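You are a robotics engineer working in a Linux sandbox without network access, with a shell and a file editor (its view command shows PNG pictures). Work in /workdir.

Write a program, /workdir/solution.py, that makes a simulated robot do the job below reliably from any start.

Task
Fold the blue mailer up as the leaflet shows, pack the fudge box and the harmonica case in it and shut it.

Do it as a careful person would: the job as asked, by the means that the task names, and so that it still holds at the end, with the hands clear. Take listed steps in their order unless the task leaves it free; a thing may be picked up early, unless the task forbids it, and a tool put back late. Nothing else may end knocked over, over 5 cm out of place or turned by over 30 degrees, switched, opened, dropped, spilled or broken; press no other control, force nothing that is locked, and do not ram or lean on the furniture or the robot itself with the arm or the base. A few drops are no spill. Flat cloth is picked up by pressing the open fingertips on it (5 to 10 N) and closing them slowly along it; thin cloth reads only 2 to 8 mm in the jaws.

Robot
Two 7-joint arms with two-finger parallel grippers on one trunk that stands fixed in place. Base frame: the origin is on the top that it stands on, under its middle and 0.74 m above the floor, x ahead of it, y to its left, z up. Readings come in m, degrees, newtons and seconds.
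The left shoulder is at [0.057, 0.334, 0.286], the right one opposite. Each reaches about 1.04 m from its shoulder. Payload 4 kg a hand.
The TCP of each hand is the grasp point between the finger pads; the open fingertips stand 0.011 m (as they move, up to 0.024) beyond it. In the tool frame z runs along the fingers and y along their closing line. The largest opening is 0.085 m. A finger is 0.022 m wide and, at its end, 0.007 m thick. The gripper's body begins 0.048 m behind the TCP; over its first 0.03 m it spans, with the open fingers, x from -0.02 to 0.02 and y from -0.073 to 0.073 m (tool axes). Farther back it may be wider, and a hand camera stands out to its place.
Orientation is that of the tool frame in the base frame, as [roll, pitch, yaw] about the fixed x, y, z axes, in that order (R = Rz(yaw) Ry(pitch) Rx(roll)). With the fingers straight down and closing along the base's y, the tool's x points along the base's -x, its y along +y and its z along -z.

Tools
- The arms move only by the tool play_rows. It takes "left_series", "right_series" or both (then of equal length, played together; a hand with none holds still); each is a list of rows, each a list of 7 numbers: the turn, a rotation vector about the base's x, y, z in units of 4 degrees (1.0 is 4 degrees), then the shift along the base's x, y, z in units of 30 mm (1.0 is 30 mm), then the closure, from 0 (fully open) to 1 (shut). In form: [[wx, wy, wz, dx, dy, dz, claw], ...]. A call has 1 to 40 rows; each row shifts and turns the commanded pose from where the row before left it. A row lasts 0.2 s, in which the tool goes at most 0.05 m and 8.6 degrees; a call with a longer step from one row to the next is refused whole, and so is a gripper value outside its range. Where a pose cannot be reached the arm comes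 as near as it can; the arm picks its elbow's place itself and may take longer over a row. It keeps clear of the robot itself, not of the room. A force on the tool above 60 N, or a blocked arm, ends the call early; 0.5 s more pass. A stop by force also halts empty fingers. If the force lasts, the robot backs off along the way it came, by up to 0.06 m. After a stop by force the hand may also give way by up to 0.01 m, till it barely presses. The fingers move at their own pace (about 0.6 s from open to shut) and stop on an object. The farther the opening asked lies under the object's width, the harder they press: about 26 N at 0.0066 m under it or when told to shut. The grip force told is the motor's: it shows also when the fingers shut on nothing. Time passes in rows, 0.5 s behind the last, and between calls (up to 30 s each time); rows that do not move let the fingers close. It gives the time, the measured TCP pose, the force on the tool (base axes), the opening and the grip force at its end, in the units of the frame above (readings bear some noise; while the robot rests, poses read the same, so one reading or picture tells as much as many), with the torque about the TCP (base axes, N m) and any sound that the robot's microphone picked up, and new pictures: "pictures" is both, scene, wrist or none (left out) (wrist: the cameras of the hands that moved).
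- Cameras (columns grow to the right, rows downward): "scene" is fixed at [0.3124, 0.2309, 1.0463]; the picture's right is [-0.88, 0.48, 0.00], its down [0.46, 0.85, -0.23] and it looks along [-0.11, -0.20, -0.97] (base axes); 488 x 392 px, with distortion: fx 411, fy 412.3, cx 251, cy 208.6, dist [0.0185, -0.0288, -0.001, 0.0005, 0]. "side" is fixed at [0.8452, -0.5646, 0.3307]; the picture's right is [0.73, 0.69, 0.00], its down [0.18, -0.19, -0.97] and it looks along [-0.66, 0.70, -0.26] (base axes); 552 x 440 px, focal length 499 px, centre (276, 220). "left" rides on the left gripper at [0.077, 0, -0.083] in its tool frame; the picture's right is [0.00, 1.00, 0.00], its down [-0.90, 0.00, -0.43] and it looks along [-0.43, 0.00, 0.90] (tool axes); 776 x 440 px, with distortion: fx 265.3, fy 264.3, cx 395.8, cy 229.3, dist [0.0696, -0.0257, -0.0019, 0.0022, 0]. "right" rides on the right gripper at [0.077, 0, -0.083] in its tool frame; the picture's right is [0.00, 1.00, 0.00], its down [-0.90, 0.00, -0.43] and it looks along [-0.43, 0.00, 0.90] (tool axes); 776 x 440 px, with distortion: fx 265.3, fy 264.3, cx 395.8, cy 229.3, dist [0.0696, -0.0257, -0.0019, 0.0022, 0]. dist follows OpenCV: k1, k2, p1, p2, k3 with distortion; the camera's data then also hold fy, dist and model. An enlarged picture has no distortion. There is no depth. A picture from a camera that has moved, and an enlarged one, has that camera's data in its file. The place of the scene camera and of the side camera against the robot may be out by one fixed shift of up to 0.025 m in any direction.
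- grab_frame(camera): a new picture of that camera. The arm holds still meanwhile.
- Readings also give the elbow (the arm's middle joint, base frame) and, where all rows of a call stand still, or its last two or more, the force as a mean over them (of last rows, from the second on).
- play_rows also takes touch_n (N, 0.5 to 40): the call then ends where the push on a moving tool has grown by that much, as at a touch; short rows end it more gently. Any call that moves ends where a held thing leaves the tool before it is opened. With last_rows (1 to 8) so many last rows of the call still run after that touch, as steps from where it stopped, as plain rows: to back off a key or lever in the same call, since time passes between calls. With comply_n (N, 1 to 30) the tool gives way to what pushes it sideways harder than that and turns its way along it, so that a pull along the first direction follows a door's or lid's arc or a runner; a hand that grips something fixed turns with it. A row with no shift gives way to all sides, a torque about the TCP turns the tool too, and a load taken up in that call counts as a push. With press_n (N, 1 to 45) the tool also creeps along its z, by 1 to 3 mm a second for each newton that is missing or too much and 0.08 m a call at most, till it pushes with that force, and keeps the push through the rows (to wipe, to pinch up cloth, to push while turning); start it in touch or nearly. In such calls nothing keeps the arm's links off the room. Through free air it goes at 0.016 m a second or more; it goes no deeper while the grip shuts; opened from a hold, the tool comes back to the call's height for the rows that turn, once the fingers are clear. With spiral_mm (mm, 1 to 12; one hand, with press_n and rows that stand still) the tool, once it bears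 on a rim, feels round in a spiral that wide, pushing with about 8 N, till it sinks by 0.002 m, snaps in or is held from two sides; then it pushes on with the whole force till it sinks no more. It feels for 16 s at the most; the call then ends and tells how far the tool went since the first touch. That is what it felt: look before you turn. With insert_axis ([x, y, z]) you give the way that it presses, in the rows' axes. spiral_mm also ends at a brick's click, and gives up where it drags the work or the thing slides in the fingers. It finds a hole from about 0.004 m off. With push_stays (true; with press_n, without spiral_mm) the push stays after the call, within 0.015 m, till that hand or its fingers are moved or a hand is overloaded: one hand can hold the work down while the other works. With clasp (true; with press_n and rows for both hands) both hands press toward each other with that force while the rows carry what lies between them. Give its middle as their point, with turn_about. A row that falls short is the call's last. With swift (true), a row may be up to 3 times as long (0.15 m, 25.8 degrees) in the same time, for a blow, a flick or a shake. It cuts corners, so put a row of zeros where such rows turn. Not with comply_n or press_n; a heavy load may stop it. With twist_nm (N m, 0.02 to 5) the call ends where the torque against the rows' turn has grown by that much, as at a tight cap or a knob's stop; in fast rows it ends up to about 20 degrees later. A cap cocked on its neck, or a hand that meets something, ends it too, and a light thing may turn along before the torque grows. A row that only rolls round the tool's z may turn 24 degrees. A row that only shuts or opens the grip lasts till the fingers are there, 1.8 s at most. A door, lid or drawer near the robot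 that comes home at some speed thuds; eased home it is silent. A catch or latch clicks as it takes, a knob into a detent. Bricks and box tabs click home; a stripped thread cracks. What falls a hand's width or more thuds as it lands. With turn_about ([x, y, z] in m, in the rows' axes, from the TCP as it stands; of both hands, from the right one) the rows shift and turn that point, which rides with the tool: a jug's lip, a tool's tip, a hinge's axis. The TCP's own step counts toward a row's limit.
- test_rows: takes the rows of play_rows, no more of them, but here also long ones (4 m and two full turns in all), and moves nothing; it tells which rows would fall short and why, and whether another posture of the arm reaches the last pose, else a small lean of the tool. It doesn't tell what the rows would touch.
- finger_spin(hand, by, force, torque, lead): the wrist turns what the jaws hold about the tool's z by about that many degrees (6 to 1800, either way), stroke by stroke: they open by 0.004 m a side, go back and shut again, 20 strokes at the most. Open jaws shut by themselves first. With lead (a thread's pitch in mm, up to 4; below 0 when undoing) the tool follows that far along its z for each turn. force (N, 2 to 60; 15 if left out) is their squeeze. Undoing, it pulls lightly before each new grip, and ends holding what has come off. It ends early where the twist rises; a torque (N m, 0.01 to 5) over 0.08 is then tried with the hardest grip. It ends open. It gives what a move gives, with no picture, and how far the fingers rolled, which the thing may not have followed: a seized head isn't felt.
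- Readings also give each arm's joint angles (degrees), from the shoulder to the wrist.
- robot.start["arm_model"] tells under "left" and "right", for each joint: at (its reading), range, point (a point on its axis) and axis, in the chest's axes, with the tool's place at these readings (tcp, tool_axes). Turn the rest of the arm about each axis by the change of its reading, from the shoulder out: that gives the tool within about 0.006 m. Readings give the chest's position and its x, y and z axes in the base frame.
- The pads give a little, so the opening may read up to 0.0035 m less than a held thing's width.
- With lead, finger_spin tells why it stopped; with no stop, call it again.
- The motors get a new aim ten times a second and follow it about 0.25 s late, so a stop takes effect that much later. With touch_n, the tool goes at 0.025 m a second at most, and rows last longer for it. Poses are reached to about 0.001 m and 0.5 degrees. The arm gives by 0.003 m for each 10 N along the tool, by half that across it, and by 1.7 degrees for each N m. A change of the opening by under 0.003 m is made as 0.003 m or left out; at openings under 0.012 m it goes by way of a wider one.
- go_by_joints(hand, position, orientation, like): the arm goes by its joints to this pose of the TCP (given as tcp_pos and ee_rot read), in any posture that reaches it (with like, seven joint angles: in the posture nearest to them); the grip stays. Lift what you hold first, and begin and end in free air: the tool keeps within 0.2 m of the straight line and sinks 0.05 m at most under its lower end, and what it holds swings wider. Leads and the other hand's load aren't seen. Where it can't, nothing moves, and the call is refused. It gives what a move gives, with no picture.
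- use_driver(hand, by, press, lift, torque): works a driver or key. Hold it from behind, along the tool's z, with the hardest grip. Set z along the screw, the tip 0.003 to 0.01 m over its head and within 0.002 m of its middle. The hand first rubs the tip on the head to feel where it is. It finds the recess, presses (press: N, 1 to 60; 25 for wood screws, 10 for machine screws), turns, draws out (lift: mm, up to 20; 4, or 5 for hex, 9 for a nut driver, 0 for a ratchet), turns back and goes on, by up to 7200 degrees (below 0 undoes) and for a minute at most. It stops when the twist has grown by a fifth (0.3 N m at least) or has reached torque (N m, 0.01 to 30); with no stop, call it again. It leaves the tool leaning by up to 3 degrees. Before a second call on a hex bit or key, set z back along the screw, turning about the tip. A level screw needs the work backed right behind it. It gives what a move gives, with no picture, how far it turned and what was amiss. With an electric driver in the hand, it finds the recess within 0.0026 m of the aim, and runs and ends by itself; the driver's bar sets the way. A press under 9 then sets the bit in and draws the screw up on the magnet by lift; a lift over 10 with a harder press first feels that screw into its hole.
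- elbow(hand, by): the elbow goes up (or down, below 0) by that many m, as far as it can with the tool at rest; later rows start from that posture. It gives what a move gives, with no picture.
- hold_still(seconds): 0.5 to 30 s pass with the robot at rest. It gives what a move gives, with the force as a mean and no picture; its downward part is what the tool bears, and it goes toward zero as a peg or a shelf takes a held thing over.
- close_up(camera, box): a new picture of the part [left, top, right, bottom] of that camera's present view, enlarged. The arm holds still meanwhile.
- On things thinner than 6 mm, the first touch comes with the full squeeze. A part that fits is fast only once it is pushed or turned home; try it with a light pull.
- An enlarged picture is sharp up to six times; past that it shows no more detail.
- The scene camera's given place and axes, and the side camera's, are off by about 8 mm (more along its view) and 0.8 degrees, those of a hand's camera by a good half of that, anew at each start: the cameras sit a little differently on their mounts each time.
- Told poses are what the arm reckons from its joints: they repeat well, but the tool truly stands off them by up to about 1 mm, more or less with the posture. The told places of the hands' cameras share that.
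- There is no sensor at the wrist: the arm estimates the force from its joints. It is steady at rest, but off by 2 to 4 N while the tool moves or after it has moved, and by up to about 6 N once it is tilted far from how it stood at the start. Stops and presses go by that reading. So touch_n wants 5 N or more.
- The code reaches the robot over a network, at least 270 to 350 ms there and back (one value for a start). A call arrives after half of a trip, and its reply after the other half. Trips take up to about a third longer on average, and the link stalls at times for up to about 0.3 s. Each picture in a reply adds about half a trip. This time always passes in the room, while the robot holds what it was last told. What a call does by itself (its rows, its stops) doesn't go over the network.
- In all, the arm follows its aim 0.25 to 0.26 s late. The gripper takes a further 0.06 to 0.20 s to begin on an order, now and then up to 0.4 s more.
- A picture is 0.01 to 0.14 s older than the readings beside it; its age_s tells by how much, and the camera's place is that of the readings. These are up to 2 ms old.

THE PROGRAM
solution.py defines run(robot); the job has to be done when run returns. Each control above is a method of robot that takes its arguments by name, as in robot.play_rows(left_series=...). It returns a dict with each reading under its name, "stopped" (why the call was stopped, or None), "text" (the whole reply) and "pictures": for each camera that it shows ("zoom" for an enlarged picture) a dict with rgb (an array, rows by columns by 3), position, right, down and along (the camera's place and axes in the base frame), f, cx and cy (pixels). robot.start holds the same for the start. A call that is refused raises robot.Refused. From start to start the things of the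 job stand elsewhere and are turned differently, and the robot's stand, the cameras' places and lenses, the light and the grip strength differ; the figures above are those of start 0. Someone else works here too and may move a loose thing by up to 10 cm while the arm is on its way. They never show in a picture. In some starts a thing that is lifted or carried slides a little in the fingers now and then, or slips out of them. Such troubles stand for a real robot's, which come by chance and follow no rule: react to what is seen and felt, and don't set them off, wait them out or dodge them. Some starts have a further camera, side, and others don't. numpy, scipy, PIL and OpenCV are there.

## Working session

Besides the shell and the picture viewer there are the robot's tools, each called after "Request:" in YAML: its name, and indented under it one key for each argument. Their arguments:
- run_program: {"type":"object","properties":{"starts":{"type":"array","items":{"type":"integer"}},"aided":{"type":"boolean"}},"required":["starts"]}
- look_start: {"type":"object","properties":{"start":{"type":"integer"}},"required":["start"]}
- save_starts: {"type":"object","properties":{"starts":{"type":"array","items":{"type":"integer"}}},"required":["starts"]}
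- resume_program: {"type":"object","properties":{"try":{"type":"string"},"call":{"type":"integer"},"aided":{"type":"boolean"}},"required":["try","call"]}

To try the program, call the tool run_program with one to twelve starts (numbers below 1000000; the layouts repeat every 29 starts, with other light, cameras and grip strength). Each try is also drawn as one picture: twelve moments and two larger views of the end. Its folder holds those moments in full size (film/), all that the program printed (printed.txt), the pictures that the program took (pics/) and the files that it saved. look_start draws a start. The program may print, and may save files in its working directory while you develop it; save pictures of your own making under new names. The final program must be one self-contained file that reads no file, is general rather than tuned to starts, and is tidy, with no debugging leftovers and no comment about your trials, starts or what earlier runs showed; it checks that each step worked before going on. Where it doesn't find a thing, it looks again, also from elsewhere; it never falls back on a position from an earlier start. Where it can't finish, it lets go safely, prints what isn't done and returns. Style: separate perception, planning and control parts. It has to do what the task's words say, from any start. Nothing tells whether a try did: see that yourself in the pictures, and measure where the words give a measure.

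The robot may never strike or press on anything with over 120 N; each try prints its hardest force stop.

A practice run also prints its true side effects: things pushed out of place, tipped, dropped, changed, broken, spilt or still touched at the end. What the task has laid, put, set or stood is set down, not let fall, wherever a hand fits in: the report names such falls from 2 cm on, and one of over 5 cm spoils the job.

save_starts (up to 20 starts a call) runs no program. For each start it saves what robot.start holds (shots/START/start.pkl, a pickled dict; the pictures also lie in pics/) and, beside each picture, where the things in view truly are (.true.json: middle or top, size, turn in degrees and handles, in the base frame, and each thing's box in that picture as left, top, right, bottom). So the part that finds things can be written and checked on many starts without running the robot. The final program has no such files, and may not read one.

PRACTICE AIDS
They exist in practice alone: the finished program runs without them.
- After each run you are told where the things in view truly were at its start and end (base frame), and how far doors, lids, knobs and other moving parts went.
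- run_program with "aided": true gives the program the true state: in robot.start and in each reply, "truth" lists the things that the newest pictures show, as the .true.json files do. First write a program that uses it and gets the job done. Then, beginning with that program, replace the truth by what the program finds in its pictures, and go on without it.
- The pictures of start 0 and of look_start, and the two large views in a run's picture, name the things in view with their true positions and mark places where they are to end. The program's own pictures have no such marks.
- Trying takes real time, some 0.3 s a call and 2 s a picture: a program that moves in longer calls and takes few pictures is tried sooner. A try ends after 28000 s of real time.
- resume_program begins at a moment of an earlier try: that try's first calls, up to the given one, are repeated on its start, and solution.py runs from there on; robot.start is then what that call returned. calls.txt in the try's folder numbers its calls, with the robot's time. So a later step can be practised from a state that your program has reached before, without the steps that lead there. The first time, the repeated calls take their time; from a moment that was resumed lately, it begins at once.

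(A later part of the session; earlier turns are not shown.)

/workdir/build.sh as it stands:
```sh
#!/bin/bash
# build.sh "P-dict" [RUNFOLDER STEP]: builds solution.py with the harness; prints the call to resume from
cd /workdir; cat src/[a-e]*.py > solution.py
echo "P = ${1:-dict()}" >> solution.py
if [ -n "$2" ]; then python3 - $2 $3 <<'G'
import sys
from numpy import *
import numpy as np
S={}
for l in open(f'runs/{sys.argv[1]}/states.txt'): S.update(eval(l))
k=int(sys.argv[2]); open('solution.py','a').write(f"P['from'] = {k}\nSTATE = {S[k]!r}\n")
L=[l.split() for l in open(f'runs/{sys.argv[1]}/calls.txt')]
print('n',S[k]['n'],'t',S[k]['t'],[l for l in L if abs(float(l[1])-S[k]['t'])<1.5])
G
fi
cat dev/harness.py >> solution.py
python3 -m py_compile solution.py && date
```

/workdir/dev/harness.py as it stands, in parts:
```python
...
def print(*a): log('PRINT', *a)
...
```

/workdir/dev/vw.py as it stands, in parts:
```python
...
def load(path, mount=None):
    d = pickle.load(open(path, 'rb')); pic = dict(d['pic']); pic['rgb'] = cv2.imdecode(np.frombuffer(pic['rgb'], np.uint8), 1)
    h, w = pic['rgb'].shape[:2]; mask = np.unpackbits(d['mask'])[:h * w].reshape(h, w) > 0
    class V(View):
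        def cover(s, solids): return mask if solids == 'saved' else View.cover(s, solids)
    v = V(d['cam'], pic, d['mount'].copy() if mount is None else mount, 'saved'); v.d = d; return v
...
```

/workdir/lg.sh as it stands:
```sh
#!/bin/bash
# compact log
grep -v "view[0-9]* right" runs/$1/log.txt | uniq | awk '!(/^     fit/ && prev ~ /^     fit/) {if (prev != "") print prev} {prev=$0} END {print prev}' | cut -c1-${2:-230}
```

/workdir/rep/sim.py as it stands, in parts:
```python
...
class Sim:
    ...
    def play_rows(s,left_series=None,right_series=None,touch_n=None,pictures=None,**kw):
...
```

```bash
cd /workdir && for r in 052_start29 052_start33 052_start38 052_start44 052_start53; do echo "=== $r"; ./lg.sh $r 140 | sed -n '/^== 7/,/^== 9/p' | grep -v "^  #[0-9]* view" | head -32; done
```

```text
=== 052_start29
== 7 rolling in the left side wall #89 t=326
  #91 t=342 R l[0,0,31]w61.9 r[2,0,21]w2.9 M=271,11,2/90/0 BW=91 FW=90 LBE=90 LFE=90
  #93 t=346 L l[2,1,-2]w85.1 r[0,-4,25]w2.9 M=271,10,2/90/0 
     fit (271.4,10.7,89.6) share 1.00 err(0.4,0.7,-0.4)
  #97 t=366 L l[0,-4,0]w2.9 r[0,-3,25]w2.9 M=271,10,2/90/0 RIW=69 ROW=10 RWT=10
  #102 t=389 L l[-2,-2,15]w16.0 r[0,1,24]w2.9 M=271,11,2/90/0 RBE=90 RFE=90 RIW=124 ROW=90 RWT=48
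  #103 t=392 L l[1,4,13]w9.2 r[0,1,24]w2.9 M=271,11,2/90/0 RWT=58
  #104 t=394 L l[-3,2,28]w13.7 r[0,1,24]w2.9 M=271,11,2/90/0 RIW=107 RWT=69
  #105 t=395 L l[-3,4,39]w13.1 r[0,1,24]w2.9 M=271,11,2/90/0 
  #106 t=397 L l[-2,7,40]w9.5 r[1,1,24]w2.9 M=271,11,2/90/0 RIW=109
   #107 play_rows: heard: click, click
  #107 t=399 L l[-3,5,38]w13.7 r[0,1,24]w2.9 M=271,11,2/90/0 RIW=86 RWT=94
  #108 t=401 L l[-2,8,40]w9.5 r[0,0,25]w2.9 M=271,11,2/90/0 
  #109 t=402 L l[-1,7,31]w9.5 r[1,0,25]w2.9 M=271,11,2/90/0 
== 8 rolling in the right side wall #109 t=402
  #110 t=406 R l[-1,2,34]w9.5 r[0,1,0]w30.1 M=272,8,3/90/1 LBE=87 LFE=84
     fit (270.5,5.9,89.6) share 1.00 err(-0.5,-0.1,-0.4)
  #114 t=426 R l[-2,-2,28]w9.2 r[1,4,-1]w3.2 M=270,6,3/90/1 LIW=68 LOW=10 LWT=11
  #118 t=447 R l[-4,1,35]w9.2 r[2,1,13]w16.4 M=269,6,2/90/0 LBE=90 LFE=90 LIW=107 LOW=90 LWT=68
  #119 t=450 R l[0,-2,26]w9.2 r[0,-2,9]w9.2 M=269,7,2/90/0 LIW=111
   #120 play_rows: heard: click, click
  #120 t=451 R l[4,1,30]w9.2 r[0,2,25]w13.1 M=269,7,2/90/0 LIW=94 LWT=86
  #121 t=454 R l[-2,-1,31]w9.2 r[-4,0,28]w9.2 M=269,7,2/89/0 
  #122 t=455 R l[-5,0,32]w9.2 r[0,-1,26]w9.2 M=269,7,2/89/0 LIW=92 LWT=89
== 9 turning in the left lid wing #122 t=455
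=== 052_start33
== 7 rolling in the left side wall #104 t=365
  #106 t=381 R l[-4,1,32]w64.8 r[0,-2,20]w3.2 M=269,11,2/90/0 BW=90 FW=91 LBE=91 LFE=91
  #108 t=385 L l[0,0,1]w84.8 r[1,0,25]w3.2 M=269,11,2/90/0 
     fit (269.8,10.0,90.5) share 1.00 err(0.8,-1.0,0.5)
  #112 t=405 L l[-1,-3,1]w3.2 r[2,-3,26]w3.2 M=269,9,2/90/0 RIW=72 ROW=7 RWT=10
  #116 t=427 L l[0,-3,13]w16.0 r[-1,-2,24]w3.2 M=269,10,2/90/0 RFE=90 RIW=122 ROW=90 RWT=51
  #117 t=429 L l[-1,0,13]w9.2 r[-1,-2,24]w3.2 M=269,10,2/90/0 RWT=58
   #118 play_rows: heard: click, click
  #118 t=430 L l[-1,-2,25]w13.2 r[-1,-2,25]w3.2 M=269,10,2/90/0 RIW=92 RWT=89
  #119 t=433 L l[2,2,27]w9.6 r[-1,-2,24]w3.2 M=269,10,2/90/0 
  #120 t=434 L l[-3,1,18]w9.6 r[0,-2,25]w3.2 M=269,10,2/90/0 
== 8 rolling in the right side wall #120 t=434
  #121 t=437 R l[-2,0,18]w9.6 r[0,-1,1]w30.0 M=270,9,2/91/0 LBE=87 LFE=86
     fit (270.3,8.9,90.9) share 1.00 err(0.3,-0.1,-0.1)
  #125 t=457 R l[-1,0,17]w9.6 r[0,1,1]w2.8 M=270,9,2/91/0 LIW=71 LOW=8 LWT=10
  #129 t=479 R l[-4,2,17]w9.6 r[1,4,14]w16.0 M=268,9,2/90/0 LBE=90 LFE=90 LIW=125 LOW=90 LWT=47
  #130 t=481 R l[-2,1,16]w9.2 r[2,-2,15]w9.2 M=269,9,2/90/0 LIW=121 LWT=58
  #131 t=483 R l[-4,2,22]w9.2 r[-2,0,28]w13.6 M=269,9,2/90/0 LIW=107 LWT=69 RWT=91
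  #132 t=485 R l[-2,2,18]w9.2 r[-1,-3,41]w13.2 M=269,9,2/90/0 
  #133 t=487 R l[-1,1,15]w9.2 r[-6,-5,37]w9.6 M=269,9,2/90/0 LWT=72
   #134 play_rows: heard: click, click
  #134 t=489 R l[-2,2,17]w9.2 r[-3,-2,38]w14.0 M=269,9,2/90/0 LIW=87 LWT=93
  #135 t=491 R l[-1,3,22]w9.2 r[-3,-8,46]w10.0 M=269,9,2/90/0 RIW=89
  #136 t=492 R l[-1,2,16]w9.2 r[-1,-6,30]w10.0 M=269,9,2/90/0 
== 9 turning in the left lid wing #136 t=492
=== 052_start38
== 7 rolling in the left side wall #97 t=351
  #99 t=368 R l[0,-2,30]w65.3 r[0,-2,20]w3.1 M=272,9,2/91/0 BW=90 FW=87 LFE=91
  #101 t=372 L l[0,0,1]w85.3 r[-4,-1,26]w2.9 M=273,9,2/91/0 
     fit (272.9,10.2,90.9) share 1.00 err(-0.1,1.2,-0.1)
  #105 t=392 L l[-1,-3,2]w3.1 r[-4,-2,26]w3.1 M=273,8,2/91/0 RIW=73 ROW=7 RWT=10
  #109 t=414 L l[0,-7,18]w16.1 r[-4,-1,26]w2.9 M=273,9,2/91/0 RFE=90 RIW=125 ROW=90 RWT=47
  #110 t=416 L l[0,-1,18]w9.1 r[-3,-1,26]w2.9 M=273,9,2/91/0 RIW=121 RWT=58
  #111 t=418 L l[0,-2,31]w14.0 r[-3,-1,26]w2.9 M=273,9,2/91/0 RIW=106 RWT=69
  #112 t=419 L l[-1,-2,38]w14.0 r[-3,-1,26]w2.9 M=274,9,2/91/0 
  #113 t=422 L l[1,6,42]w9.6 r[-3,0,24]w2.9 M=274,9,2/91/0 RIW=109
   #114 play_rows: heard: click, click
  #114 t=425 L l[-2,1,37]w13.5 r[-2,0,24]w2.9 M=274,9,2/91/0 RIW=90 RWT=90
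  #115 t=427 L l[0,2,36]w9.6 r[-3,0,25]w2.9 M=274,9,2/91/0 
  #116 t=428 L l[0,2,30]w9.6 r[-2,0,25]w2.9 M=274,9,2/91/0 
== 8 rolling in the right side wall #116 t=428
  #117 t=431 R l[-1,1,31]w9.6 r[0,0,-1]w29.9 M=274,7,3/91/1 LFE=84
     fit (273.6,7.2,91.2) share 0.96 err(0.6,0.2,0.2)
  #121 t=451 R l[-2,1,27]w9.1 r[1,3,0]w2.9 M=273,8,2/91/1 LIW=69 LOW=10 LWT=10 RIW=86 RWT=94
  #124 t=472 R l[1,0,21]w9.6 r[0,0,14]w17.2 M=273,6,2/91/0 LFE=90 LIW=126 LOW=90 LWT=45
  #125 t=474 R l[-1,1,28]w9.6 r[-1,-4,14]w9.6 M=273,6,2/91/0 LIW=123 LWT=57
  #126 t=476 R l[-2,4,26]w9.6 r[-1,-4,27]w14.0 M=273,6,2/91/0 LIW=108 LWT=70
  #127 t=478 R l[1,4,27]w9.6 r[-2,-6,38]w12.0 M=273,6,2/91/0 
  #128 t=480 R l[1,4,27]w9.6 r[0,-8,39]w10.9 M=273,7,2/91/0 
  #129 t=482 R l[2,4,26]w9.6 r[-3,-8,41]w13.5 M=273,7,2/91/0 
  #130 t=484 R l[1,4,27]w9.6 r[-2,-9,44]w11.2 M=273,7,2/91/0 
  #131 t=486 R l[2,4,28]w9.6 r[-2,-9,47]w10.9 M=273,7,2/91/0 
  #132 t=487 R l[2,4,27]w9.6 r[-4,-8,47]w13.5 M=273,7,2/91/0 
  #133 t=489 R l[2,5,27]w9.6 r[-5,-9,49]w11.2 M=273,7,2/91/0 
  #134 t=491 R l[1,4,26]w9.6 r[-4,-9,51]w10.9 M=273,7,2/91/0 
PRINT Trouble in rolling in the right side wall: the tabs have not clicked
   #135 play_rows: heard: click, click
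  #135 t=496 L l[0,3,4]w34.3 r[1,-2,40]w9.9 M=277,10,3/89/1 LIW=88 LWT=93
=== 052_start44
== 7 rolling in the left side wall #98 t=357
  #100 t=373 R l[1,-1,32]w63.6 r[0,-1,20]w3.1 M=273,9,2/90/0 BW=91 FW=90 LBE=90 LFE=90
  #102 t=378 L l[0,2,0]w85.0 r[-2,-2,26]w3.1 M=274,9,2/90/0 
     fit (273.4,9.6,89.5) share 1.00 err(-0.6,0.6,-0.5)
  #106 t=398 L l[0,-5,1]w2.7 r[-2,-3,26]w3.1 M=274,8,2/90/0 RIW=74 ROW=6 RWT=9
  #109 t=419 L l[-1,-6,18]w17.2 r[-2,0,23]w3.1 M=274,9,2/90/0 RBE=90 RFE=90 RIW=127 RLW=-3 ROW=90 RWT=44
  #110 t=421 L l[-1,1,17]w9.4 r[-2,0,24]w3.1 M=274,9,2/90/0 RIW=123 RWT=56
  #111 t=423 L l[-2,2,32]w13.3 r[-1,0,24]w3.1 M=274,9,2/90/0 RIW=108 RWT=68
  #112 t=425 L l[-1,3,38]w12.1 r[-2,0,24]w3.1 M=274,9,2/90/0 
  #113 t=427 L l[-6,7,36]w9.4 r[-1,0,25]w3.1 M=275,9,2/90/0 RWT=70
   #114 play_rows: heard: click, click
  #114 t=429 L l[-2,2,41]w13.7 r[-1,0,24]w3.1 M=275,9,2/90/0 RIW=86 RWT=94
  #115 t=431 L l[-2,7,42]w9.7 r[-1,-1,24]w3.1 M=275,9,2/90/0 
  #116 t=432 L l[0,6,34]w9.7 r[-1,-1,24]w3.1 M=275,9,2/90/0 
== 8 rolling in the right side wall #116 t=432
  #117 t=435 R l[0,3,24]w9.7 r[-2,0,1]w30.0 M=276,6,3/91/1 LBE=88 LFE=84
     fit (274.5,5.4,90.1) share 0.72 err(-0.5,0.4,0.1)
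  #121 t=456 R l[-2,-2,32]w9.4 r[0,1,0]w2.7 M=274,5,3/90/1 LIW=71 LOW=9 LWT=10
  #125 t=478 R l[-4,-1,34]w9.4 r[1,3,13]w16.0 M=274,4,2/90/0 LFE=90 LIW=124 LOW=90 LWT=47
  #126 t=480 R l[-2,-1,28]w9.4 r[-2,-4,10]w9.4 M=274,5,2/90/0 LIW=122 LWT=58
  #127 t=482 R l[-4,-3,22]w9.4 r[-1,-4,27]w12.9 M=274,5,2/90/0 LIW=107 LWT=69
  #128 t=484 R l[-2,-2,30]w9.4 r[-2,-5,37]w12.5 M=274,5,2/90/0 
  #129 t=486 R l[0,-2,27]w9.4 r[-2,-5,38]w9.7 M=274,5,2/89/0 LIW=104 LWT=76
   #130 play_rows: heard: click, click
  #130 t=488 R l[2,-2,32]w9.4 r[-4,-2,40]w13.3 M=274,5,2/89/0 LBE=90 LIW=86 LWT=94
  #131 t=490 R l[-1,-2,30]w9.4 r[-2,-5,43]w9.7 M=274,5,2/89/0 
  #132 t=491 R l[-2,-1,28]w9.4 r[-2,-6,33]w9.7 M=274,5,2/89/0 
== 9 turning in the left lid wing #132 t=491
=== 052_start53
== 7 rolling in the left side wall #104 t=361
  #106 t=376 R l[-3,4,33]w65.2 r[1,-5,22]w3.2 M=270,11,2/90/0 BW=91 FW=88 LBE=91 LFE=91
  #108 t=380 L l[0,0,1]w85.3 r[1,-2,25]w2.7 M=271,11,2/90/0 
     fit (270.6,10.9,90.1) share 1.00 err(-0.4,-0.1,0.1)
  #112 t=400 L l[-2,-2,1]w3.2 r[2,-3,26]w2.7 M=271,10,2/90/0 RIW=74 ROW=6 RWT=10
  #116 t=422 L l[0,-2,14]w17.2 r[0,-1,25]w2.7 M=271,10,2/90/0 RFE=90 RIW=123 ROW=90 RWT=49
  #117 t=424 L l[1,1,16]w9.2 r[0,-1,26]w2.7 M=271,10,2/90/0 RWT=58
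  #118 t=426 L l[-2,2,29]w13.2 r[0,-1,25]w2.7 M=271,10,2/90/0 RIW=108 RWT=69
  #119 t=428 L l[-1,4,41]w12.4 r[0,-1,26]w2.7 M=271,10,2/90/0 
  #120 t=430 L l[-2,4,41]w10.8 r[0,-1,26]w2.7 M=271,10,2/90/0 
  #121 t=431 L l[-4,2,41]w12.8 r[0,-1,25]w2.7 M=271,10,2/90/0 
  #122 t=433 L l[-4,4,44]w11.2 r[0,-1,25]w2.7 M=271,10,2/90/0 
  #123 t=435 L l[-3,4,47]w10.4 r[0,-1,25]w2.7 M=271,10,2/90/0 
  #124 t=437 L l[-4,4,48]w12.8 r[0,-1,25]w2.7 M=271,10,2/90/0 
  #125 t=439 L l[-3,3,48]w11.2 r[0,-1,25]w2.7 M=271,10,2/90/0 
  #126 t=441 L l[-4,6,51]w10.4 r[0,-1,24]w2.7 M=271,10,2/90/0 
PRINT Trouble in rolling in the left side wall: the tabs have not clicked
  #127 t=445 L l[2,1,1]w35.6 r[0,-1,26]w2.7 M=271,10,2/90/0 
  #129 t=451 R l[-1,-1,2]w85.3 r[-1,-1,0]w28.1 M=271,8,2/89/0 BW=83 FW=85 LBE=88 LFE=84 RIW=77
     fit (266.8,7.5,90.7) share 0.35 err(-4.2,-0.5,1.7)
  #135 t=474 R l[-1,0,2]w85.3 r[0,-5,24]w3.2 M=269,7,2/91/0 BW=89 LFE=90
     fit (254.8,-16.5,81.7) share 0.00 err(-14.2,-23.5,-9.3)
PRINT Trouble in rolling in the left side wall: the mailer is not where it was
  #140 t=487 R l[-1,2,0]w85.3 r[1,-2,-2]w28.1 M=270,6,2/91/0 BW=83 FW=85 LFE=84
PRINT Not done: rolling in the left side wall, rolling in the right side wall, turning in the left lid wing, turning in the right lid wing, 
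== end #141 t=489 M=270,6,2/91/0 FW=85 LBE=88 LFE=84 RBE=88 RFE=84 RIW=76 ROW=50 RWT=39 {'fudge box': [0.258, -0.375, 0.011], 'harmonica cas
```

```bash
cd /workdir && ./lg.sh 052_start44 200 | sed -n '/^== 12/,$p'; echo; ./lg.sh 052_start50 200 | tail -30
```

```text
== 12 packing the fudge box #153 t=578
  #154 t=582 L l[1,-1,1]w85.0 r[0,2,0]w40.6 M=271,7,2/89/0 TF=58
  #156 view35 left M=271,7,2/89/0 
     fit (271.6,8.0,88.7) share 0.64 err(0.6,1.0,-0.3)
   #159 test_rows: every row is in reach
  #160 t=592 R l[-1,-1,1]w85.0 r[0,1,0]w72.5 M=271,7,2/89/0 lid=-17
     fudge (180.4,-387.2,175.0) err(-0.6,-2.2,10.0) v37:0.24(180.4,-387.2,175.0)
   #163 test_rows: every row is in reach
  #164 t=599 R l[0,-1,1]w85.0 r[0,2,-2]w72.5 M=271,7,2/89/0 
     fudge (181.3,-387.3,170.0) err(0.3,-2.3,5.0) v38:0.30(181.3,-387.3,170.0)
  #166 t=601 R l[-1,-1,1]w85.0 r[1,2,1]w72.5 M=271,7,2/89/0 
  #167 t=603 R l[0,-1,1]w85.0 r[0,1,1]w72.5 M=271,7,2/89/0 
  #168 t=605 R l[0,-1,1]w85.0 r[0,2,-1]w50.7 M=271,7,2/89/0 
  #169 t=610 R l[0,-1,1]w85.0 r[0,1,0]w50.7 M=271,7,2/89/0 
  #170 t=612 R l[-1,-1,1]w85.0 r[-1,1,-1]w50.7 M=271,7,2/89/0 
  #171 t=615 R l[0,-1,1]w85.0 r[0,2,0]w72.5 M=271,7,2/89/0 
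  #173 t=619 R l[0,-1,2]w85.0 r[0,0,1]w72.2 M=271,7,2/89/0 
     fudge (267.1,-161.0,176.0) err(0.1,-0.0,-2.0) v39:0.41(267.1,-161.0,176.0)
  #175 t=622 R l[0,0,2]w85.0 r[-2,1,0]w72.2 M=271,7,2/89/0 
   #176 play_rows: stopped in row 6 (right hand): the force on the tool changed by as much as was asked; the commanded pose now lies on the row's line, as far along as the tool got
  #176 t=624 R l[0,-1,1]w85.0 r[-1,0,3]w72.5 M=271,7,2/89/0 
PRINT Trouble in packing the fudge box: the fingers met the fudge box
  #179 t=634 R l[0,2,2]w85.0 r[0,0,0]w85.0 M=271,7,2/89/0 
  #182 view40 left M=271,7,2/89/0 
     fit (271.3,7.9,88.8) share 0.38 err(0.3,0.9,-0.2)
  #185 view42 left M=271,7,2/89/0 
     fit (271.8,7.8,88.8) share 0.64 err(0.8,0.8,-0.2)
PRINT Trouble in packing the fudge box: the fudge box cannot be reached
PRINT Not done: packing the fudge box, packing the harmonica case, shutting the lid, pushing the box back from the table's edge.
== end #190 t=654 M=271,7,2/89/0 LIW=89 LLW=100 LOW=90 LWT=90 lid=-17 RBE=90 RFE=90 RIW=87 RLW=100 ROW=90 RWT=92 TF=58 {'fudge box': [0.217, -0.19, 0.011], 'harmonica case': [0.266, 0.321, 0.011]}

  #38 view14 left M=109,151,2/88/0 
     fit (110.3,150.3,88.1) share 0.89 err(1.3,-0.7,0.1)
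     fudge (118.1,-209.4,157.0) err(-0.9,-0.4,-1.0) v12:0.26(119.3,-206.8,157.0) v13:0.33(117.2,-209.1,157.0) v14:-0.70 v15:0.40(118.1,-209.4,157.0)
     harmo (25.1,448.5,170.0) err(21.1,3.5,-33.0) v12:0.16(25.1,448.5,170.0) v13:0.06 v14:-0.74 v15:0.02
     edge 0.22537526233321528 mounts {'left': [2.5, 2.0, -0.3, 7.0, 0.7, -2.6], 'right': [5.7, -2.1, 6.0, 5.7, -9.0, 5.2]} q [[36, -3, -5, 120, 0, 62, 49], [34, -3, -7, 121, 0, 62, 49]]
   #42 test_rows: every row is in reach
  #43 t=133 L l[0,0,1]w72.1 r[-2,0,2]w85.1 M=109,151,2/88/0 
  #44 view16 left M=109,151,2/88/0 
     fudge (120.3,-209.4,157.0) err(1.3,-0.4,-1.0) v16:0.35(120.3,-209.4,157.0)
  #45 t=135 L l[-1,3,1]w72.1 r[-1,0,2]w85.1 M=109,151,2/88/0 
  #46 t=137 L l[-1,3,1]w71.7 r[-2,0,2]w85.1 M=109,151,2/88/0 
  #47 t=140 L l[-1,1,1]w50.0 r[-2,0,2]w85.1 M=109,151,2/88/0 
  #48 t=143 L l[0,2,0]w50.0 r[-2,1,2]w85.1 M=109,151,2/88/0 
  #49 t=145 L l[-1,1,-1]w50.0 r[-2,0,2]w85.1 M=109,151,2/88/0 
  #50 t=148 L l[0,0,0]w72.4 r[-2,0,2]w85.1 M=109,151,2/88/0 
  #53 view17 left M=109,151,2/88/0 
     fit (110.2,150.6,88.2) share 0.97 err(1.2,-0.4,0.2)
  #55 t=162 LR l[1,1,0]w85.1 r[-2,-1,2]w0.0 M=109,151,2/88/0 
  #56 t=164 R l[0,1,0]w85.1 r[1,-3,12]w0.0 M=109,151,2/88/0 
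  #57 t=171 R l[0,1,0]w85.1 r[0,-1,1]w85.1 M=164,75,2/86/0 
  #59 view19 left M=164,75,2/86/0 
     fit (165.6,75.0,85.4) share 0.98 err(1.6,-0.0,-0.6)
  #61 t=181 LR l[1,1,0]w85.1 r[-2,0,2]w0.0 M=164,75,2/86/0 
  #62 t=183 R l[1,1,1]w85.1 r[0,-3,14]w0.0 M=164,75,2/86/0 
  #63 t=189 R l[1,1,1]w85.1 r[-1,0,0]w85.1 M=211,6,2/83/0 
  #65 view21 left M=211,6,2/83/0 
     fit (211.2,5.7,82.4) share 0.97 err(0.2,-0.3,-0.6)
PRINT Trouble in laying the blank ready: the harmonica case cannot be reached
PRINT Not done: laying the blank ready, lifting the front wall, creasing the back wall, standing the back wall up, standing the front wall up, turning in the left ears, turning in the right ears, roll
== end #70 t=202 M=211,6,2/83/0  {'fudge box': [0.179, -0.319, 0.011], 'harmonica case': [0.004, 0.445, 0.011]}
```

```bash
cd /workdir && cat exp.sh dev/vw.py && python3 - <<'E'
import pickle,cv2,numpy as np
d=pickle.load(open('runs/052_start53/view031.pkl','rb'))
im=cv2.imdecode(np.frombuffer(d['pic']['rgb'],np.uint8),1)
cv2.imwrite('v/a.png',cv2.resize(im[...,::-1],None,fx=1.6,fy=1.6,interpolation=cv2.INTER_CUBIC))
for k,v in d['truth'].items():
    if 'right' in k and ('wall' in k or 'tab' in k): print(k,v)
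print(list(d['truth']))
E
cat runs/052_start53/calls.txt | sed -n 110,120p
```

```text
#!/bin/bash
# exp.sh FILE: builds solution.py with the harness and FILE's run()
cd /workdir; ./build.sh "${2:-dict()}" $3 $4; cat $1 >> solution.py; python3 -m py_compile solution.py
"""offline helpers: load saved views"""
import sys, glob, pickle, cv2, numpy as np
exec(''.join(open(f).read() for f in sorted(glob.glob('/workdir/src/[a-c]*.py'))))
np.set_printoptions(precision=3, suppress=True, linewidth=200)
def load(path, mount=None):
    d = pickle.load(open(path, 'rb')); pic = dict(d['pic']); pic['rgb'] = cv2.imdecode(np.frombuffer(pic['rgb'], np.uint8), 1)
    h, w = pic['rgb'].shape[:2]; mask = np.unpackbits(d['mask'])[:h * w].reshape(h, w) > 0
    class V(View):
        def cover(s, solids): return mask if solids == 'saved' else View.cover(s, solids)
    v = V(d['cam'], pic, d['mount'].copy() if mount is None else mount, 'saved'); v.d = d; return v
def tpose(v, name):
    m = v.d['truth'].get(name); return None if m is None else vec(m['centre'][0], m['centre'][1], m['yaw'])
def show(v, scale=1, mask=True):
    im = np.asarray(v.picture['rgb']).astype(float).copy()
    if mask: m = np.isnan(v.rgb[..., 0]); im[m] = im[m] * .6 + vec(70, 0, 70)
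    return cv2.resize(np.clip(im, 0, 255).astype(np.uint8), None, fx=scale, fy=scale, interpolation=cv2.INTER_AREA if scale < 1 else cv2.INTER_CUBIC)
def sheet(ims, cols, name='/workdir/v/a.png'):
    h = max(i.shape[0] for i in ims); w = max(i.shape[1] for i in ims); rows = -(-len(ims) // cols)
    S = np.zeros((rows * h, cols * w, 3), np.uint8)
    for k, i in enumerate(ims): S[k // cols * h:k // cols * h + i.shape[0], k % cols * w:k % cols * w + i.shape[1]] = i
    cv2.imwrite(name, S[..., ::-1])
if __name__ == '__main__':
    folder = sys.argv[1]; ks = [int(k) for k in sys.argv[2].split(',')]; sc = float(sys.argv[3]) if len(sys.argv) > 3 else 1
    sheet([show(load(f'/workdir/runs/{folder}/view{k:03d}.pkl'), sc) for k in ks], int(sys.argv[4]) if len(sys.argv) > 4 else 2)
right outer wall {'name': 'blue mailer right outer wall', 'centre': [0.272, 0.132, 0.002], 'moves': 'turns', 'axis': [1.0, 0.0, 0.0], 'pivot': [0.272, 0.099, 0.002], 'now': 0.1, 'shut_open': [90.0, 0.0]}
right wall top {'name': 'blue mailer right wall top', 'centre': [0.272, 0.168, 0.002], 'moves': 'turns', 'axis': [1.0, 0.0, 0.0], 'pivot': [0.272, 0.164, 0.002], 'now': 0.7, 'shut_open': [90.0, 0.0]}
right inner wall {'name': 'blue mailer right inner wall', 'centre': [0.27, 0.203, 0.002], 'handles': [[0.27, 0.227, 0.002]], 'moves': 'turns', 'axis': [1.0, 0.0, 0.0], 'pivot': [0.27, 0.171, 0.002], 'now': -0.0, 'shut_open': [90.0, 0.0]}
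['blue mailer', 'fudge box', 'inside', 'harmonica case', 'left inner wall', 'left front ear', 'front wall', 'left wall top', 'right front ear', 'left outer wall', 'left back ear', 'right outer wall', 'right wall top', 'right inner wall', 'right back ear', 'back wall', 'left lid wing', 'lid', 'tuck flap', 'right lid wing', 'peg', 'folded teal t-shirt', 'folded blue t-shirt']
110 383.4 s grab_frame
111 392.4 s play_rows
112 399.9 s play_rows
113 409.1 s play_rows
114 418.5 s play_rows
115 421.0 s play_rows
116 422.0 s play_rows
117 424.0 s play_rows
118 425.8 s play_rows
119 427.5 s play_rows
120 429.6 s play_rows
```

View /workdir/v/a.png

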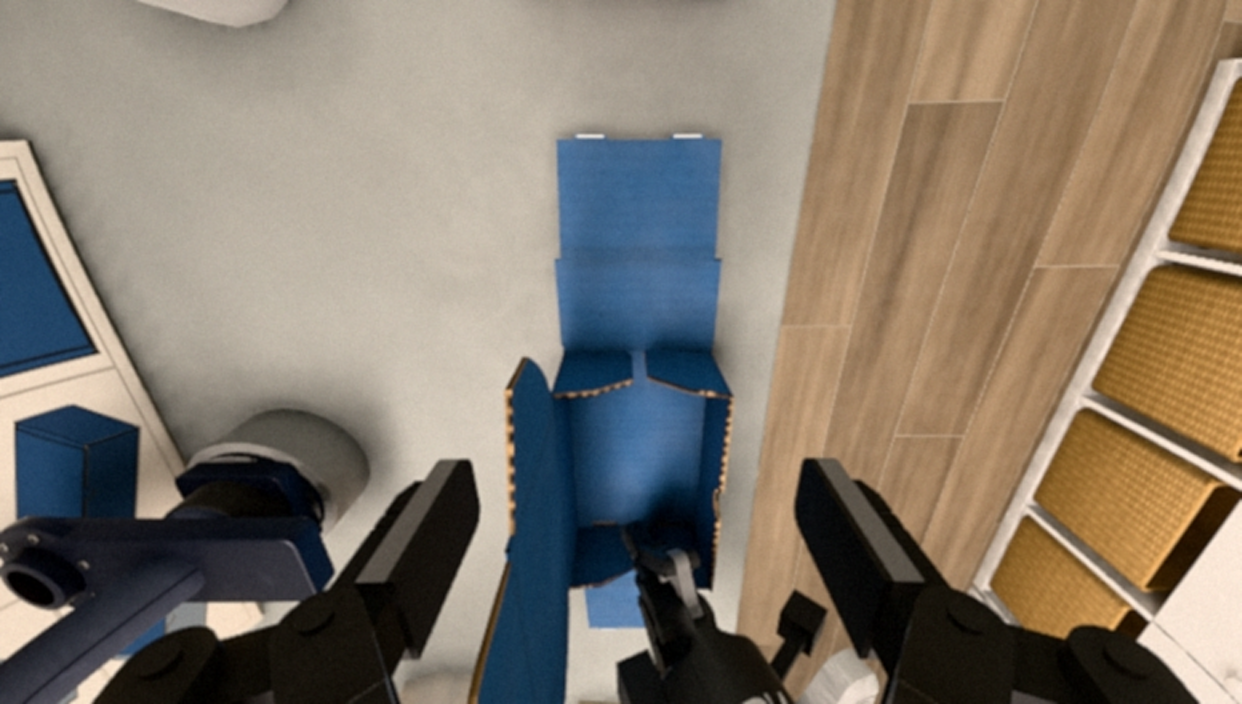

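```bash
cd /workdir && cat > dev/seat.py <<'E'
import numpy as np
def log(*a):
    with open('log.txt','a') as f: print(*a,file=f)
def run(robot):
    hand=HAND; other='left' if hand=='right' else 'right'; sg=1 if hand=='left' else -1
    name=('right' if hand=='left' else 'left')
    def tell(tag,r):
        t=r.get('truth'); t=t['things'] if isinstance(t,dict) else t
        T={x['name'].replace('blue mailer ',''):x for x in t or []}
        ang=' '.join(f"{k}={T[name+' '+n]['now']:.1f}" for k,n in (('OW','outer wall'),('WT','wall top'),('IW','inner wall'),('FE','front ear'),('BE','back ear')) if name+' '+n in T)
        m=T.get('blue mailer',{})
        log(tag,'F',np.round(r[hand+'_ft_force']).astype(int).tolist(),'p',np.round(np.array(r[hand+'_tcp_pos'])*1000,1).tolist(),f"w{r[hand+'_opening']*1000:.1f} g{r[hand+'_grasp_force']:.0f}",ang,m.get('centre'),'CLICK' if 'click' in r['text'] else '',r.get('stopped') or '')
        return 'click' in r['text']
    r=robot.start
    if 'left_tcp_pos' in r: tell('start',r)
    for dz,dx,op,n in SEQ:
        c=1-op/85
        rows=[[0,0,0,0,sg*dx/30/n,dz/30/n,c]]*n+[[0,0,0,0,0,0,c]]*3
        r=robot.play_rows(**{hand+'_series':rows,other+'_series':[[0,0,0,0,0,0,1]]*len(rows)})
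        if tell(f'dz{dz} dx{dx} op{op}',r): break
E
mkseat() { (echo "HAND='$1'"; echo "SEQ=$2"; cat dev/seat.py) > solution.py; }
declare -f mkseat > dev/mkseat.sh
mkseat left "[(0,0,0,1),(0,0,8,1),(-2,0,8,1),(-2,0,8,1),(-2,0,8,1),(-2,0,8,1),(-2,0,8,1),(0,0,13,1),(10,0,16,2),(0,0,0,1),(-4,0,0,2),(-4,0,0,2),(-2,0,0,2),(0,0,13,1)]"
```

```text
(no output)
```

Request:
resume_program:
  try: "052_start53"
  call: 116
  aided: true

```text
start 53: the program ran to its end; ended at 450 s after 14 calls; force stops 0; side effects: gift box is still touched; gift box left front ear is still touched; gift box left back ear is still touched; gift box right roll is still touched; gift box right inner is still touched; gift box left side is still touched; picture: runs/053_start53/film.png
truly, at the start (base frame, m): blue mailer middle [0.218, -0.027, 0.002], turned 125.0 degrees; fudge box middle [0.258, -0.375, 0.011], turned -7.0 degrees; blue mailer inside top [0.215, -0.029, 0.003], turned 125.0 degrees; harmonica case middle [0.317, 0.238, 0.011], turned -92.0 degrees; blue mailer left inner wall middle [0.327, -0.185, 0.002], turned to 0.0 degrees (shut 90.0, open 0.0); blue mailer left front ear middle [0.35, -0.068, 0.002], turned to -0.0 degrees (shut 90.0, open 0.0); blue mailer front wall middle [0.289, 0.022, 0.002], turned to 0.0 degrees (shut 90.0, open 0.0); blue mailer left wall top middle [0.307, -0.156, 0.002], turned to 0.0 degrees (shut 90.0, open 0.0); blue mailer right front ear middle [0.227, 0.111, 0.002], turned to -0.0 degrees (shut 90.0, open 0.0); blue mailer left outer wall middle [0.287, -0.127, 0.002], turned to -0.0 degrees (shut 90.0, open 0.0); blue mailer left back ear middle [0.21, -0.165, 0.002], turned to 0.0 degrees (shut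 90.0, open 0.0)
truly, at the end (base frame, m): blue mailer middle [0.271, 0.01, 0.002], turned 90.0 degrees; fudge box middle [0.258, -0.375, 0.011], turned -7.0 degrees; blue mailer inside top [0.267, 0.01, 0.003], turned 90.0 degrees; harmonica case middle [0.264, 0.32, 0.011], turned 176.0 degrees; blue mailer right inner wall middle [0.271, 0.091, 0.037], turned to 113.1 degrees (shut 90.0, open 0.0); blue mailer right outer wall middle [0.271, 0.098, 0.034], turned to 90.2 degrees (shut 90.0, open 0.0); blue mailer right back ear middle [0.242, 0.095, 0.032], turned to 89.7 degrees (shut 90.0, open 0.0); blue mailer left front ear middle [0.302, -0.075, 0.033], turned to 90.9 degrees (shut 90.0, open 0.0); blue mailer left back ear middle [0.241, -0.074, 0.032], turned to 90.7 degrees (shut 90.0, open 0.0); blue mailer right wall top middle [0.271, 0.095, 0.068], turned to 64.5 degrees (shut 90.0, open 0.0); blue mailer right front ear middle [0.303, 0.095, 0.033], turned to 89.8 degrees (shut 90.0, open 0.0); blue mailer left outer wall middle [0.27, -0.111, 0.002], turned to 0.3 degrees (shut 90.0, open 0.0); blue mailer left wall top middle [0.27, -0.147, 0.002], turned to 0.3 degrees (shut 90.0, open 0.0); blue mailer right lid wing middle [0.219, 0.111, 0.119], turned to -1.4 degrees (shut 90.0, open 0.0); blue mailer back wall middle [0.218, 0.01, 0.034], turned to 91.3 degrees (shut 90.0, open 0.0); blue mailer front wall middle [0.326, 0.01, 0.034], turned to 88.1 degrees (shut 90.0, open 0.0)
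truly, parts that move: blue mailer left inner wall turns from 90 (shut) to 0 (open) degrees: 0 at the start, 0 to 0.4 on the way, 0.3 at the end; blue mailer left front ear turns from 90 (shut) to 0 (open) degrees: -0 at the start, -22.1 to 121.4 on the way, 90.9 at the end; blue mailer front wall turns from 90 (shut) to 0 (open) degrees: 0 at the start, -6.4 to 144.9 on the way, 88.1 at the end; blue mailer left wall top turns from 90 (shut) to 0 (open) degrees: 0 at the start, -0.4 to 0.4 on the way, 0.3 at the end; blue mailer right front ear turns from 90 (shut) to 0 (open) degrees: -0 at the start, -22.1 to 118.6 on the way, 89.8 at the end; blue mailer left outer wall turns from 90 (shut) to 0 (open) degrees: -0 at the start, -0 to 0.8 on the way, 0.3 at the end; blue mailer left back ear turns from 90 (shut) to 0 (open) degrees: 0 at the start, -20.4 to 133.9 on the way, 90.7 at the end; blue mailer right outer wall turns from 90 (shut) to 0 (open) degrees: -0 at the start, -0.1 to 90.4 on the way, 90.2 at the end
```

```bash
cd /workdir; cat runs/053_start53/log.txt
```

```text
start F [0, -2, 14] p [257.9, 92.8, 38.5] w17.2 g0 OW=90.3 WT=49.3 IW=122.8 FE=89.8 BE=89.8 [0.271, 0.01, 0.002]  
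dz0 dx0 op0 F [1, 1, 16] p [257.9, 95.0, 38.3] w9.2 g21 OW=90.4 WT=57.9 IW=121.6 FE=89.9 BE=89.9 [0.271, 0.01, 0.002]  
dz0 dx0 op8 F [0, -1, 3] p [258.0, 95.0, 38.4] w9.6 g5 OW=90.4 WT=58.3 IW=120.8 FE=90.0 BE=90.0 [0.271, 0.01, 0.002]  
dz-2 dx0 op8 F [1, 2, 16] p [257.8, 94.9, 37.9] w9.6 g4 OW=90.4 WT=60.0 IW=119.2 FE=90.0 BE=90.0 [0.271, 0.01, 0.002]  
dz-2 dx0 op8 F [0, 4, 21] p [257.7, 94.7, 37.1] w9.6 g5 OW=90.0 WT=67.8 IW=111.8 FE=89.6 BE=89.6 [0.271, 0.01, 0.002]  
dz-2 dx0 op8 F [-1, 4, 25] p [257.7, 94.7, 36.9] w9.6 g5 OW=90.0 WT=68.7 IW=110.9 FE=89.5 BE=89.5 [0.271, 0.01, 0.002]  
dz-2 dx0 op8 F [-1, 4, 29] p [257.8, 94.9, 36.3] w9.6 g5 OW=89.9 WT=69.7 IW=109.9 FE=89.5 BE=89.5 [0.271, 0.01, 0.002]  
dz-2 dx0 op8 F [0, 5, 35] p [257.9, 94.9, 35.9] w9.6 g5 OW=89.9 WT=70.5 IW=109.0 FE=89.5 BE=89.5 [0.271, 0.01, 0.002]  
dz0 dx0 op13 F [-1, 1, 1] p [258.2, 95.2, 36.8] w13.2 g0 OW=90.0 WT=65.8 IW=112.0 FE=89.5 BE=89.5 [0.271, 0.01, 0.002]  
dz10 dx0 op16 F [1, 1, 11] p [257.2, 94.3, 37.4] w16.4 g0 OW=90.1 WT=67.0 IW=108.1 FE=89.7 BE=89.7 [0.271, 0.01, 0.002]  
dz0 dx0 op0 F [-1, 4, 12] p [256.9, 95.1, 37.2] w9.2 g21 OW=90.0 WT=68.1 IW=111.9 FE=89.6 BE=89.6 [0.271, 0.01, 0.002]  
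dz-4 dx0 op0 F [-1, 4, 23] p [256.9, 95.1, 37.2] w9.2 g21 OW=90.0 WT=68.1 IW=111.9 FE=89.6 BE=89.6 [0.271, 0.01, 0.002]  
dz-4 dx0 op0 F [0, 5, 33] p [256.9, 95.0, 37.1] w9.2 g21 OW=90.0 WT=68.8 IW=111.2 FE=89.6 BE=89.6 [0.271, 0.01, 0.002]  
dz-2 dx0 op0 F [-2, 5, 37] p [256.9, 95.0, 37.0] w9.2 g21 OW=90.0 WT=69.4 IW=110.6 FE=89.5 BE=89.5 [0.271, 0.01, 0.002]  
dz0 dx0 op13 F [0, 0, 4] p [257.0, 94.9, 38.1] w13.6 g0 OW=90.2 WT=64.5 IW=113.1 FE=89.8 BE=89.7 [0.271, 0.01, 0.002]  
```

```bash
cd /workdir && . dev/mkseat.sh; mkseat left "[(0,0,0,1),(-4,0,0,1),(-4,0,0,1),(-1,0,13,1),(9,0,13,2),(0,0,0,1),(-4,0,0,1),(-5,0,0,1),(-1,0,13,1),(10,0,13,2),(0,0,0,1),(-5,0,0,1),(-6,0,0,1),(-1,0,16,1)]"
```

```text
(no output)
```

Request:
resume_program:
  try: "052_start53"
  call: 116
  aided: true

```text
start 53: the program ran to its end; ended at 437 s after 9 calls; force stops 0; side effects: gift box is still touched; gift box left front ear is still touched; gift box left back ear is still touched; gift box right side is still touched; gift box right roll is still touched; gift box left side is still touched; picture: runs/054_start53/film.png
truly, at the start (base frame, m): blue mailer middle [0.218, -0.027, 0.002], turned 125.0 degrees; fudge box middle [0.258, -0.375, 0.011], turned -7.0 degrees; blue mailer inside top [0.215, -0.029, 0.003], turned 125.0 degrees; harmonica case middle [0.317, 0.238, 0.011], turned -92.0 degrees; blue mailer left inner wall middle [0.327, -0.185, 0.002], turned to 0.0 degrees (shut 90.0, open 0.0); blue mailer left front ear middle [0.35, -0.068, 0.002], turned to -0.0 degrees (shut 90.0, open 0.0); blue mailer front wall middle [0.289, 0.022, 0.002], turned to 0.0 degrees (shut 90.0, open 0.0); blue mailer left wall top middle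 [0.307, -0.156, 0.002], turned to 0.0 degrees (shut 90.0, open 0.0); blue mailer right front ear middle [0.227, 0.111, 0.002], turned to -0.0 degrees (shut 90.0, open 0.0); blue mailer left outer wall middle [0.287, -0.127, 0.002], turned to -0.0 degrees (shut 90.0, open 0.0); blue mailer left back ear middle [0.21, -0.165, 0.002], turned to 0.0 degrees (shut 90.0, open 0.0)
truly, at the end (base frame, m): blue mailer middle [0.271, 0.01, 0.002], turned 90.0 degrees; fudge box middle [0.258, -0.375, 0.011], turned -7.0 degrees; blue mailer inside top [0.267, 0.01, 0.003], turned 90.0 degrees; harmonica case middle [0.264, 0.32, 0.011], turned 176.0 degrees; blue mailer right inner wall middle [0.271, 0.092, 0.034], turned to 89.1 degrees (shut 90.0, open 0.0); blue mailer right outer wall middle [0.271, 0.098, 0.034], turned to 90.4 degrees (shut 90.0, open 0.0); blue mailer left front ear middle [0.301, -0.075, 0.033], turned to 90.8 degrees (shut 90.0, open 0.0); blue mailer left back ear middle [0.241, -0.074, 0.032], turned to 90.7 degrees (shut 90.0, open 0.0); blue mailer right wall top middle [0.271, 0.094, 0.066], turned to 91.3 degrees (shut 90.0, open 0.0); blue mailer right front ear middle [0.302, 0.095, 0.033], turned to 90.0 degrees (shut 90.0, open 0.0); blue mailer left outer wall middle [0.27, -0.111, 0.002], turned to 0.0 degrees (shut 90.0, open 0.0); blue mailer left wall top middle [0.27, -0.147, 0.002], turned to 0.3 degrees (shut 90.0, open 0.0); blue mailer back wall middle [0.217, 0.01, 0.034], turned to 91.2 degrees (shut 90.0, open 0.0); blue mailer right lid wing middle [0.219, 0.111, 0.119], turned to -1.5 degrees (shut 90.0, open 0.0); blue mailer front wall middle [0.326, 0.01, 0.034], turned to 88.0 degrees (shut 90.0, open 0.0); blue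 mailer left lid wing middle [0.218, -0.091, 0.119], turned to 0.1 degrees (shut 90.0, open 0.0)
truly, parts that move: blue mailer left inner wall turns from 90 (shut) to 0 (open) degrees: 0 at the start, 0 to 0 on the way, 0 at the end; blue mailer left front ear turns from 90 (shut) to 0 (open) degrees: -0 at the start, -0 to 90.8 on the way, 90.8 at the end; blue mailer front wall turns from 90 (shut) to 0 (open) degrees: 0 at the start, 0 to 88.1 on the way, 88 at the end; blue mailer left wall top turns from 90 (shut) to 0 (open) degrees: 0 at the start, 0 to 0.3 on the way, 0.3 at the end; blue mailer right front ear turns from 90 (shut) to 0 (open) degrees: -0 at the start, -0 to 90 on the way, 90 at the end; blue mailer left outer wall turns from 90 (shut) to 0 (open) degrees: -0 at the start, -0 to -0 on the way, 0 at the end; blue mailer left back ear turns from 90 (shut) to 0 (open) degrees: 0 at the start, 0 to 90.7 on the way, 90.7 at the end; blue mailer right inner wall turns from 90 (shut) to 0 (open) degrees: 122.8 at the start, 89.1 to 122.8 on the way, 89.1 at the end
```

```bash
cd /workdir; cat runs/054_start53/log.txt
```

```text
start F [0, -2, 14] p [257.9, 92.8, 38.5] w17.2 g0 OW=90.3 WT=49.3 IW=122.8 FE=89.8 [0.271, 0.01, 0.002]  
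dz0 dx0 op0 F [1, 1, 16] p [257.9, 95.0, 38.3] w9.2 g21 OW=90.4 WT=57.9 IW=121.6 FE=89.9 [0.271, 0.01, 0.002]  
dz-4 dx0 op0 F [0, 3, 24] p [257.8, 95.1, 38.1] w9.2 g21 OW=90.4 WT=59.5 IW=120.0 FE=89.9 [0.271, 0.01, 0.002]  
dz-4 dx0 op0 F [-1, 5, 34] p [257.8, 95.1, 37.9] w9.2 g21 OW=90.4 WT=60.9 IW=118.8 FE=89.9 [0.271, 0.01, 0.002]  
dz-1 dx0 op13 F [-1, 2, 32] p [258.6, 94.0, 35.8] w13.2 g0 OW=90.1 WT=69.0 IW=107.6 FE=89.6 [0.271, 0.01, 0.002]  
dz9 dx0 op13 F [1, 1, 12] p [257.7, 94.4, 37.0] w13.6 g0 OW=89.9 WT=69.0 IW=108.0 FE=89.5 [0.271, 0.01, 0.002]  
dz0 dx0 op0 F [1, 4, 14] p [257.7, 95.2, 37.1] w9.2 g21 OW=90.0 WT=69.1 IW=110.9 FE=89.5 [0.271, 0.01, 0.002]  
dz-4 dx0 op0 F [0, 6, 24] p [257.7, 95.2, 37.1] w9.2 g21 OW=90.0 WT=68.9 IW=111.1 FE=89.5 [0.271, 0.01, 0.002]  
dz-5 dx0 op0 F [-1, 6, 33] p [257.7, 95.2, 37.0] w9.2 g21 OW=90.0 WT=69.2 IW=110.9 FE=89.5 [0.271, 0.01, 0.002]  
dz-1 dx0 op13 F [0, 1, 29] p [258.3, 93.5, 34.0] w13.2 g0 OW=90.4 WT=91.3 IW=89.1 FE=90.0 [0.271, 0.01, 0.002] CLICK 
```

```bash
cd /workdir && ./lg.sh 052_start44 200 | grep -n "fudge\|^==" | head -20; python3 - <<'E'
import pickle,glob
last=None
for f in sorted(glob.glob('runs/052_start44/view*.pkl')):
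    d=pickle.load(open(f,'rb')); t=d['truth']['fudge box']; s=(t['centre'],t['yaw'])
    if s!=last: print(f,d['tag'],s)
    last=s
E
ls runs/052_start44 | grep -v view; ls runs/052_start44/film; sed -n 172,178p runs/052_start44/calls.txt
```

```text
1:== 0 laying the blank ready #0 t=0
6:     fudge (178.8,-383.0,165.0) err(-2.2,2.0,0.0) v3:0.23(180.1,-382.1,166.0) v4:0.34(178.8,-383.0,165.0) v5:0.04 v6:0.32(179.3,-382.7,165.0)
34:== 1 lifting the front wall #47 t=133
41:== 2 creasing the back wall #54 t=168
54:== 3 standing the back wall up #66 t=208
59:== 4 standing the front wall up #71 t=235
66:== 5 turning in the left ears #77 t=261
74:== 6 turning in the right ears #86 t=304
82:== 7 rolling in the left side wall #98 t=357
97:== 8 rolling in the right side wall #116 t=432
110:== 9 turning in the left lid wing #132 t=491
119:== 10 turning in the right lid wing #143 t=528
124:== 11 creasing the tuck #150 t=558
125:== 12 packing the fudge box #153 t=578
131:     fudge (180.4,-387.2,175.0) err(-0.6,-2.2,10.0) v37:0.24(180.4,-387.2,175.0)
134:     fudge (181.3,-387.3,170.0) err(0.3,-2.3,5.0) v38:0.30(181.3,-387.3,170.0)
142:     fudge (267.1,-161.0,176.0) err(0.1,-0.0,-2.0) v39:0.41(267.1,-161.0,176.0)
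146:PRINT Trouble in packing the fudge box: the fingers met the fudge box
152:PRINT Trouble in packing the fudge box: the fudge box cannot be reached
153:PRINT Not done: packing the fudge box, packing the harmonica case, shutting the lid, pushing the box back from the table's edge.
runs/052_start44/view001.pkl laying the blank ready ([0.181, -0.385, 0.011], -15.0)
runs/052_start44/view039.pkl packing the fudge box ([0.267, -0.161, 0.011], -2.0)
runs/052_start44/view040.pkl packing the fudge box ([0.217, -0.19, 0.011], -4.0)
calls.txt
film
film.png
log.txt
pics
printed.txt
solution.py
states.txt
00_0s.png
01_29s.png
02_71s.png
03_93s.png
04_124s.png
05_165s.png
06_218s.png
07_290s.png
08_368s.png
09_439s.png
10_552s.png
11_654s.png
172 616.9 s play_rows
173 619.2 s play_rows
174 619.5 s grab_frame
175 621.5 s play_rows
176 623.7 s play_rows
177 625.7 s play_rows
178 629.4 s play_rows
```

```bash
cd /workdir && python3 dev/vw.py 052_start44 37,38,39,41 0.8 2
```

```text
(no output)
```

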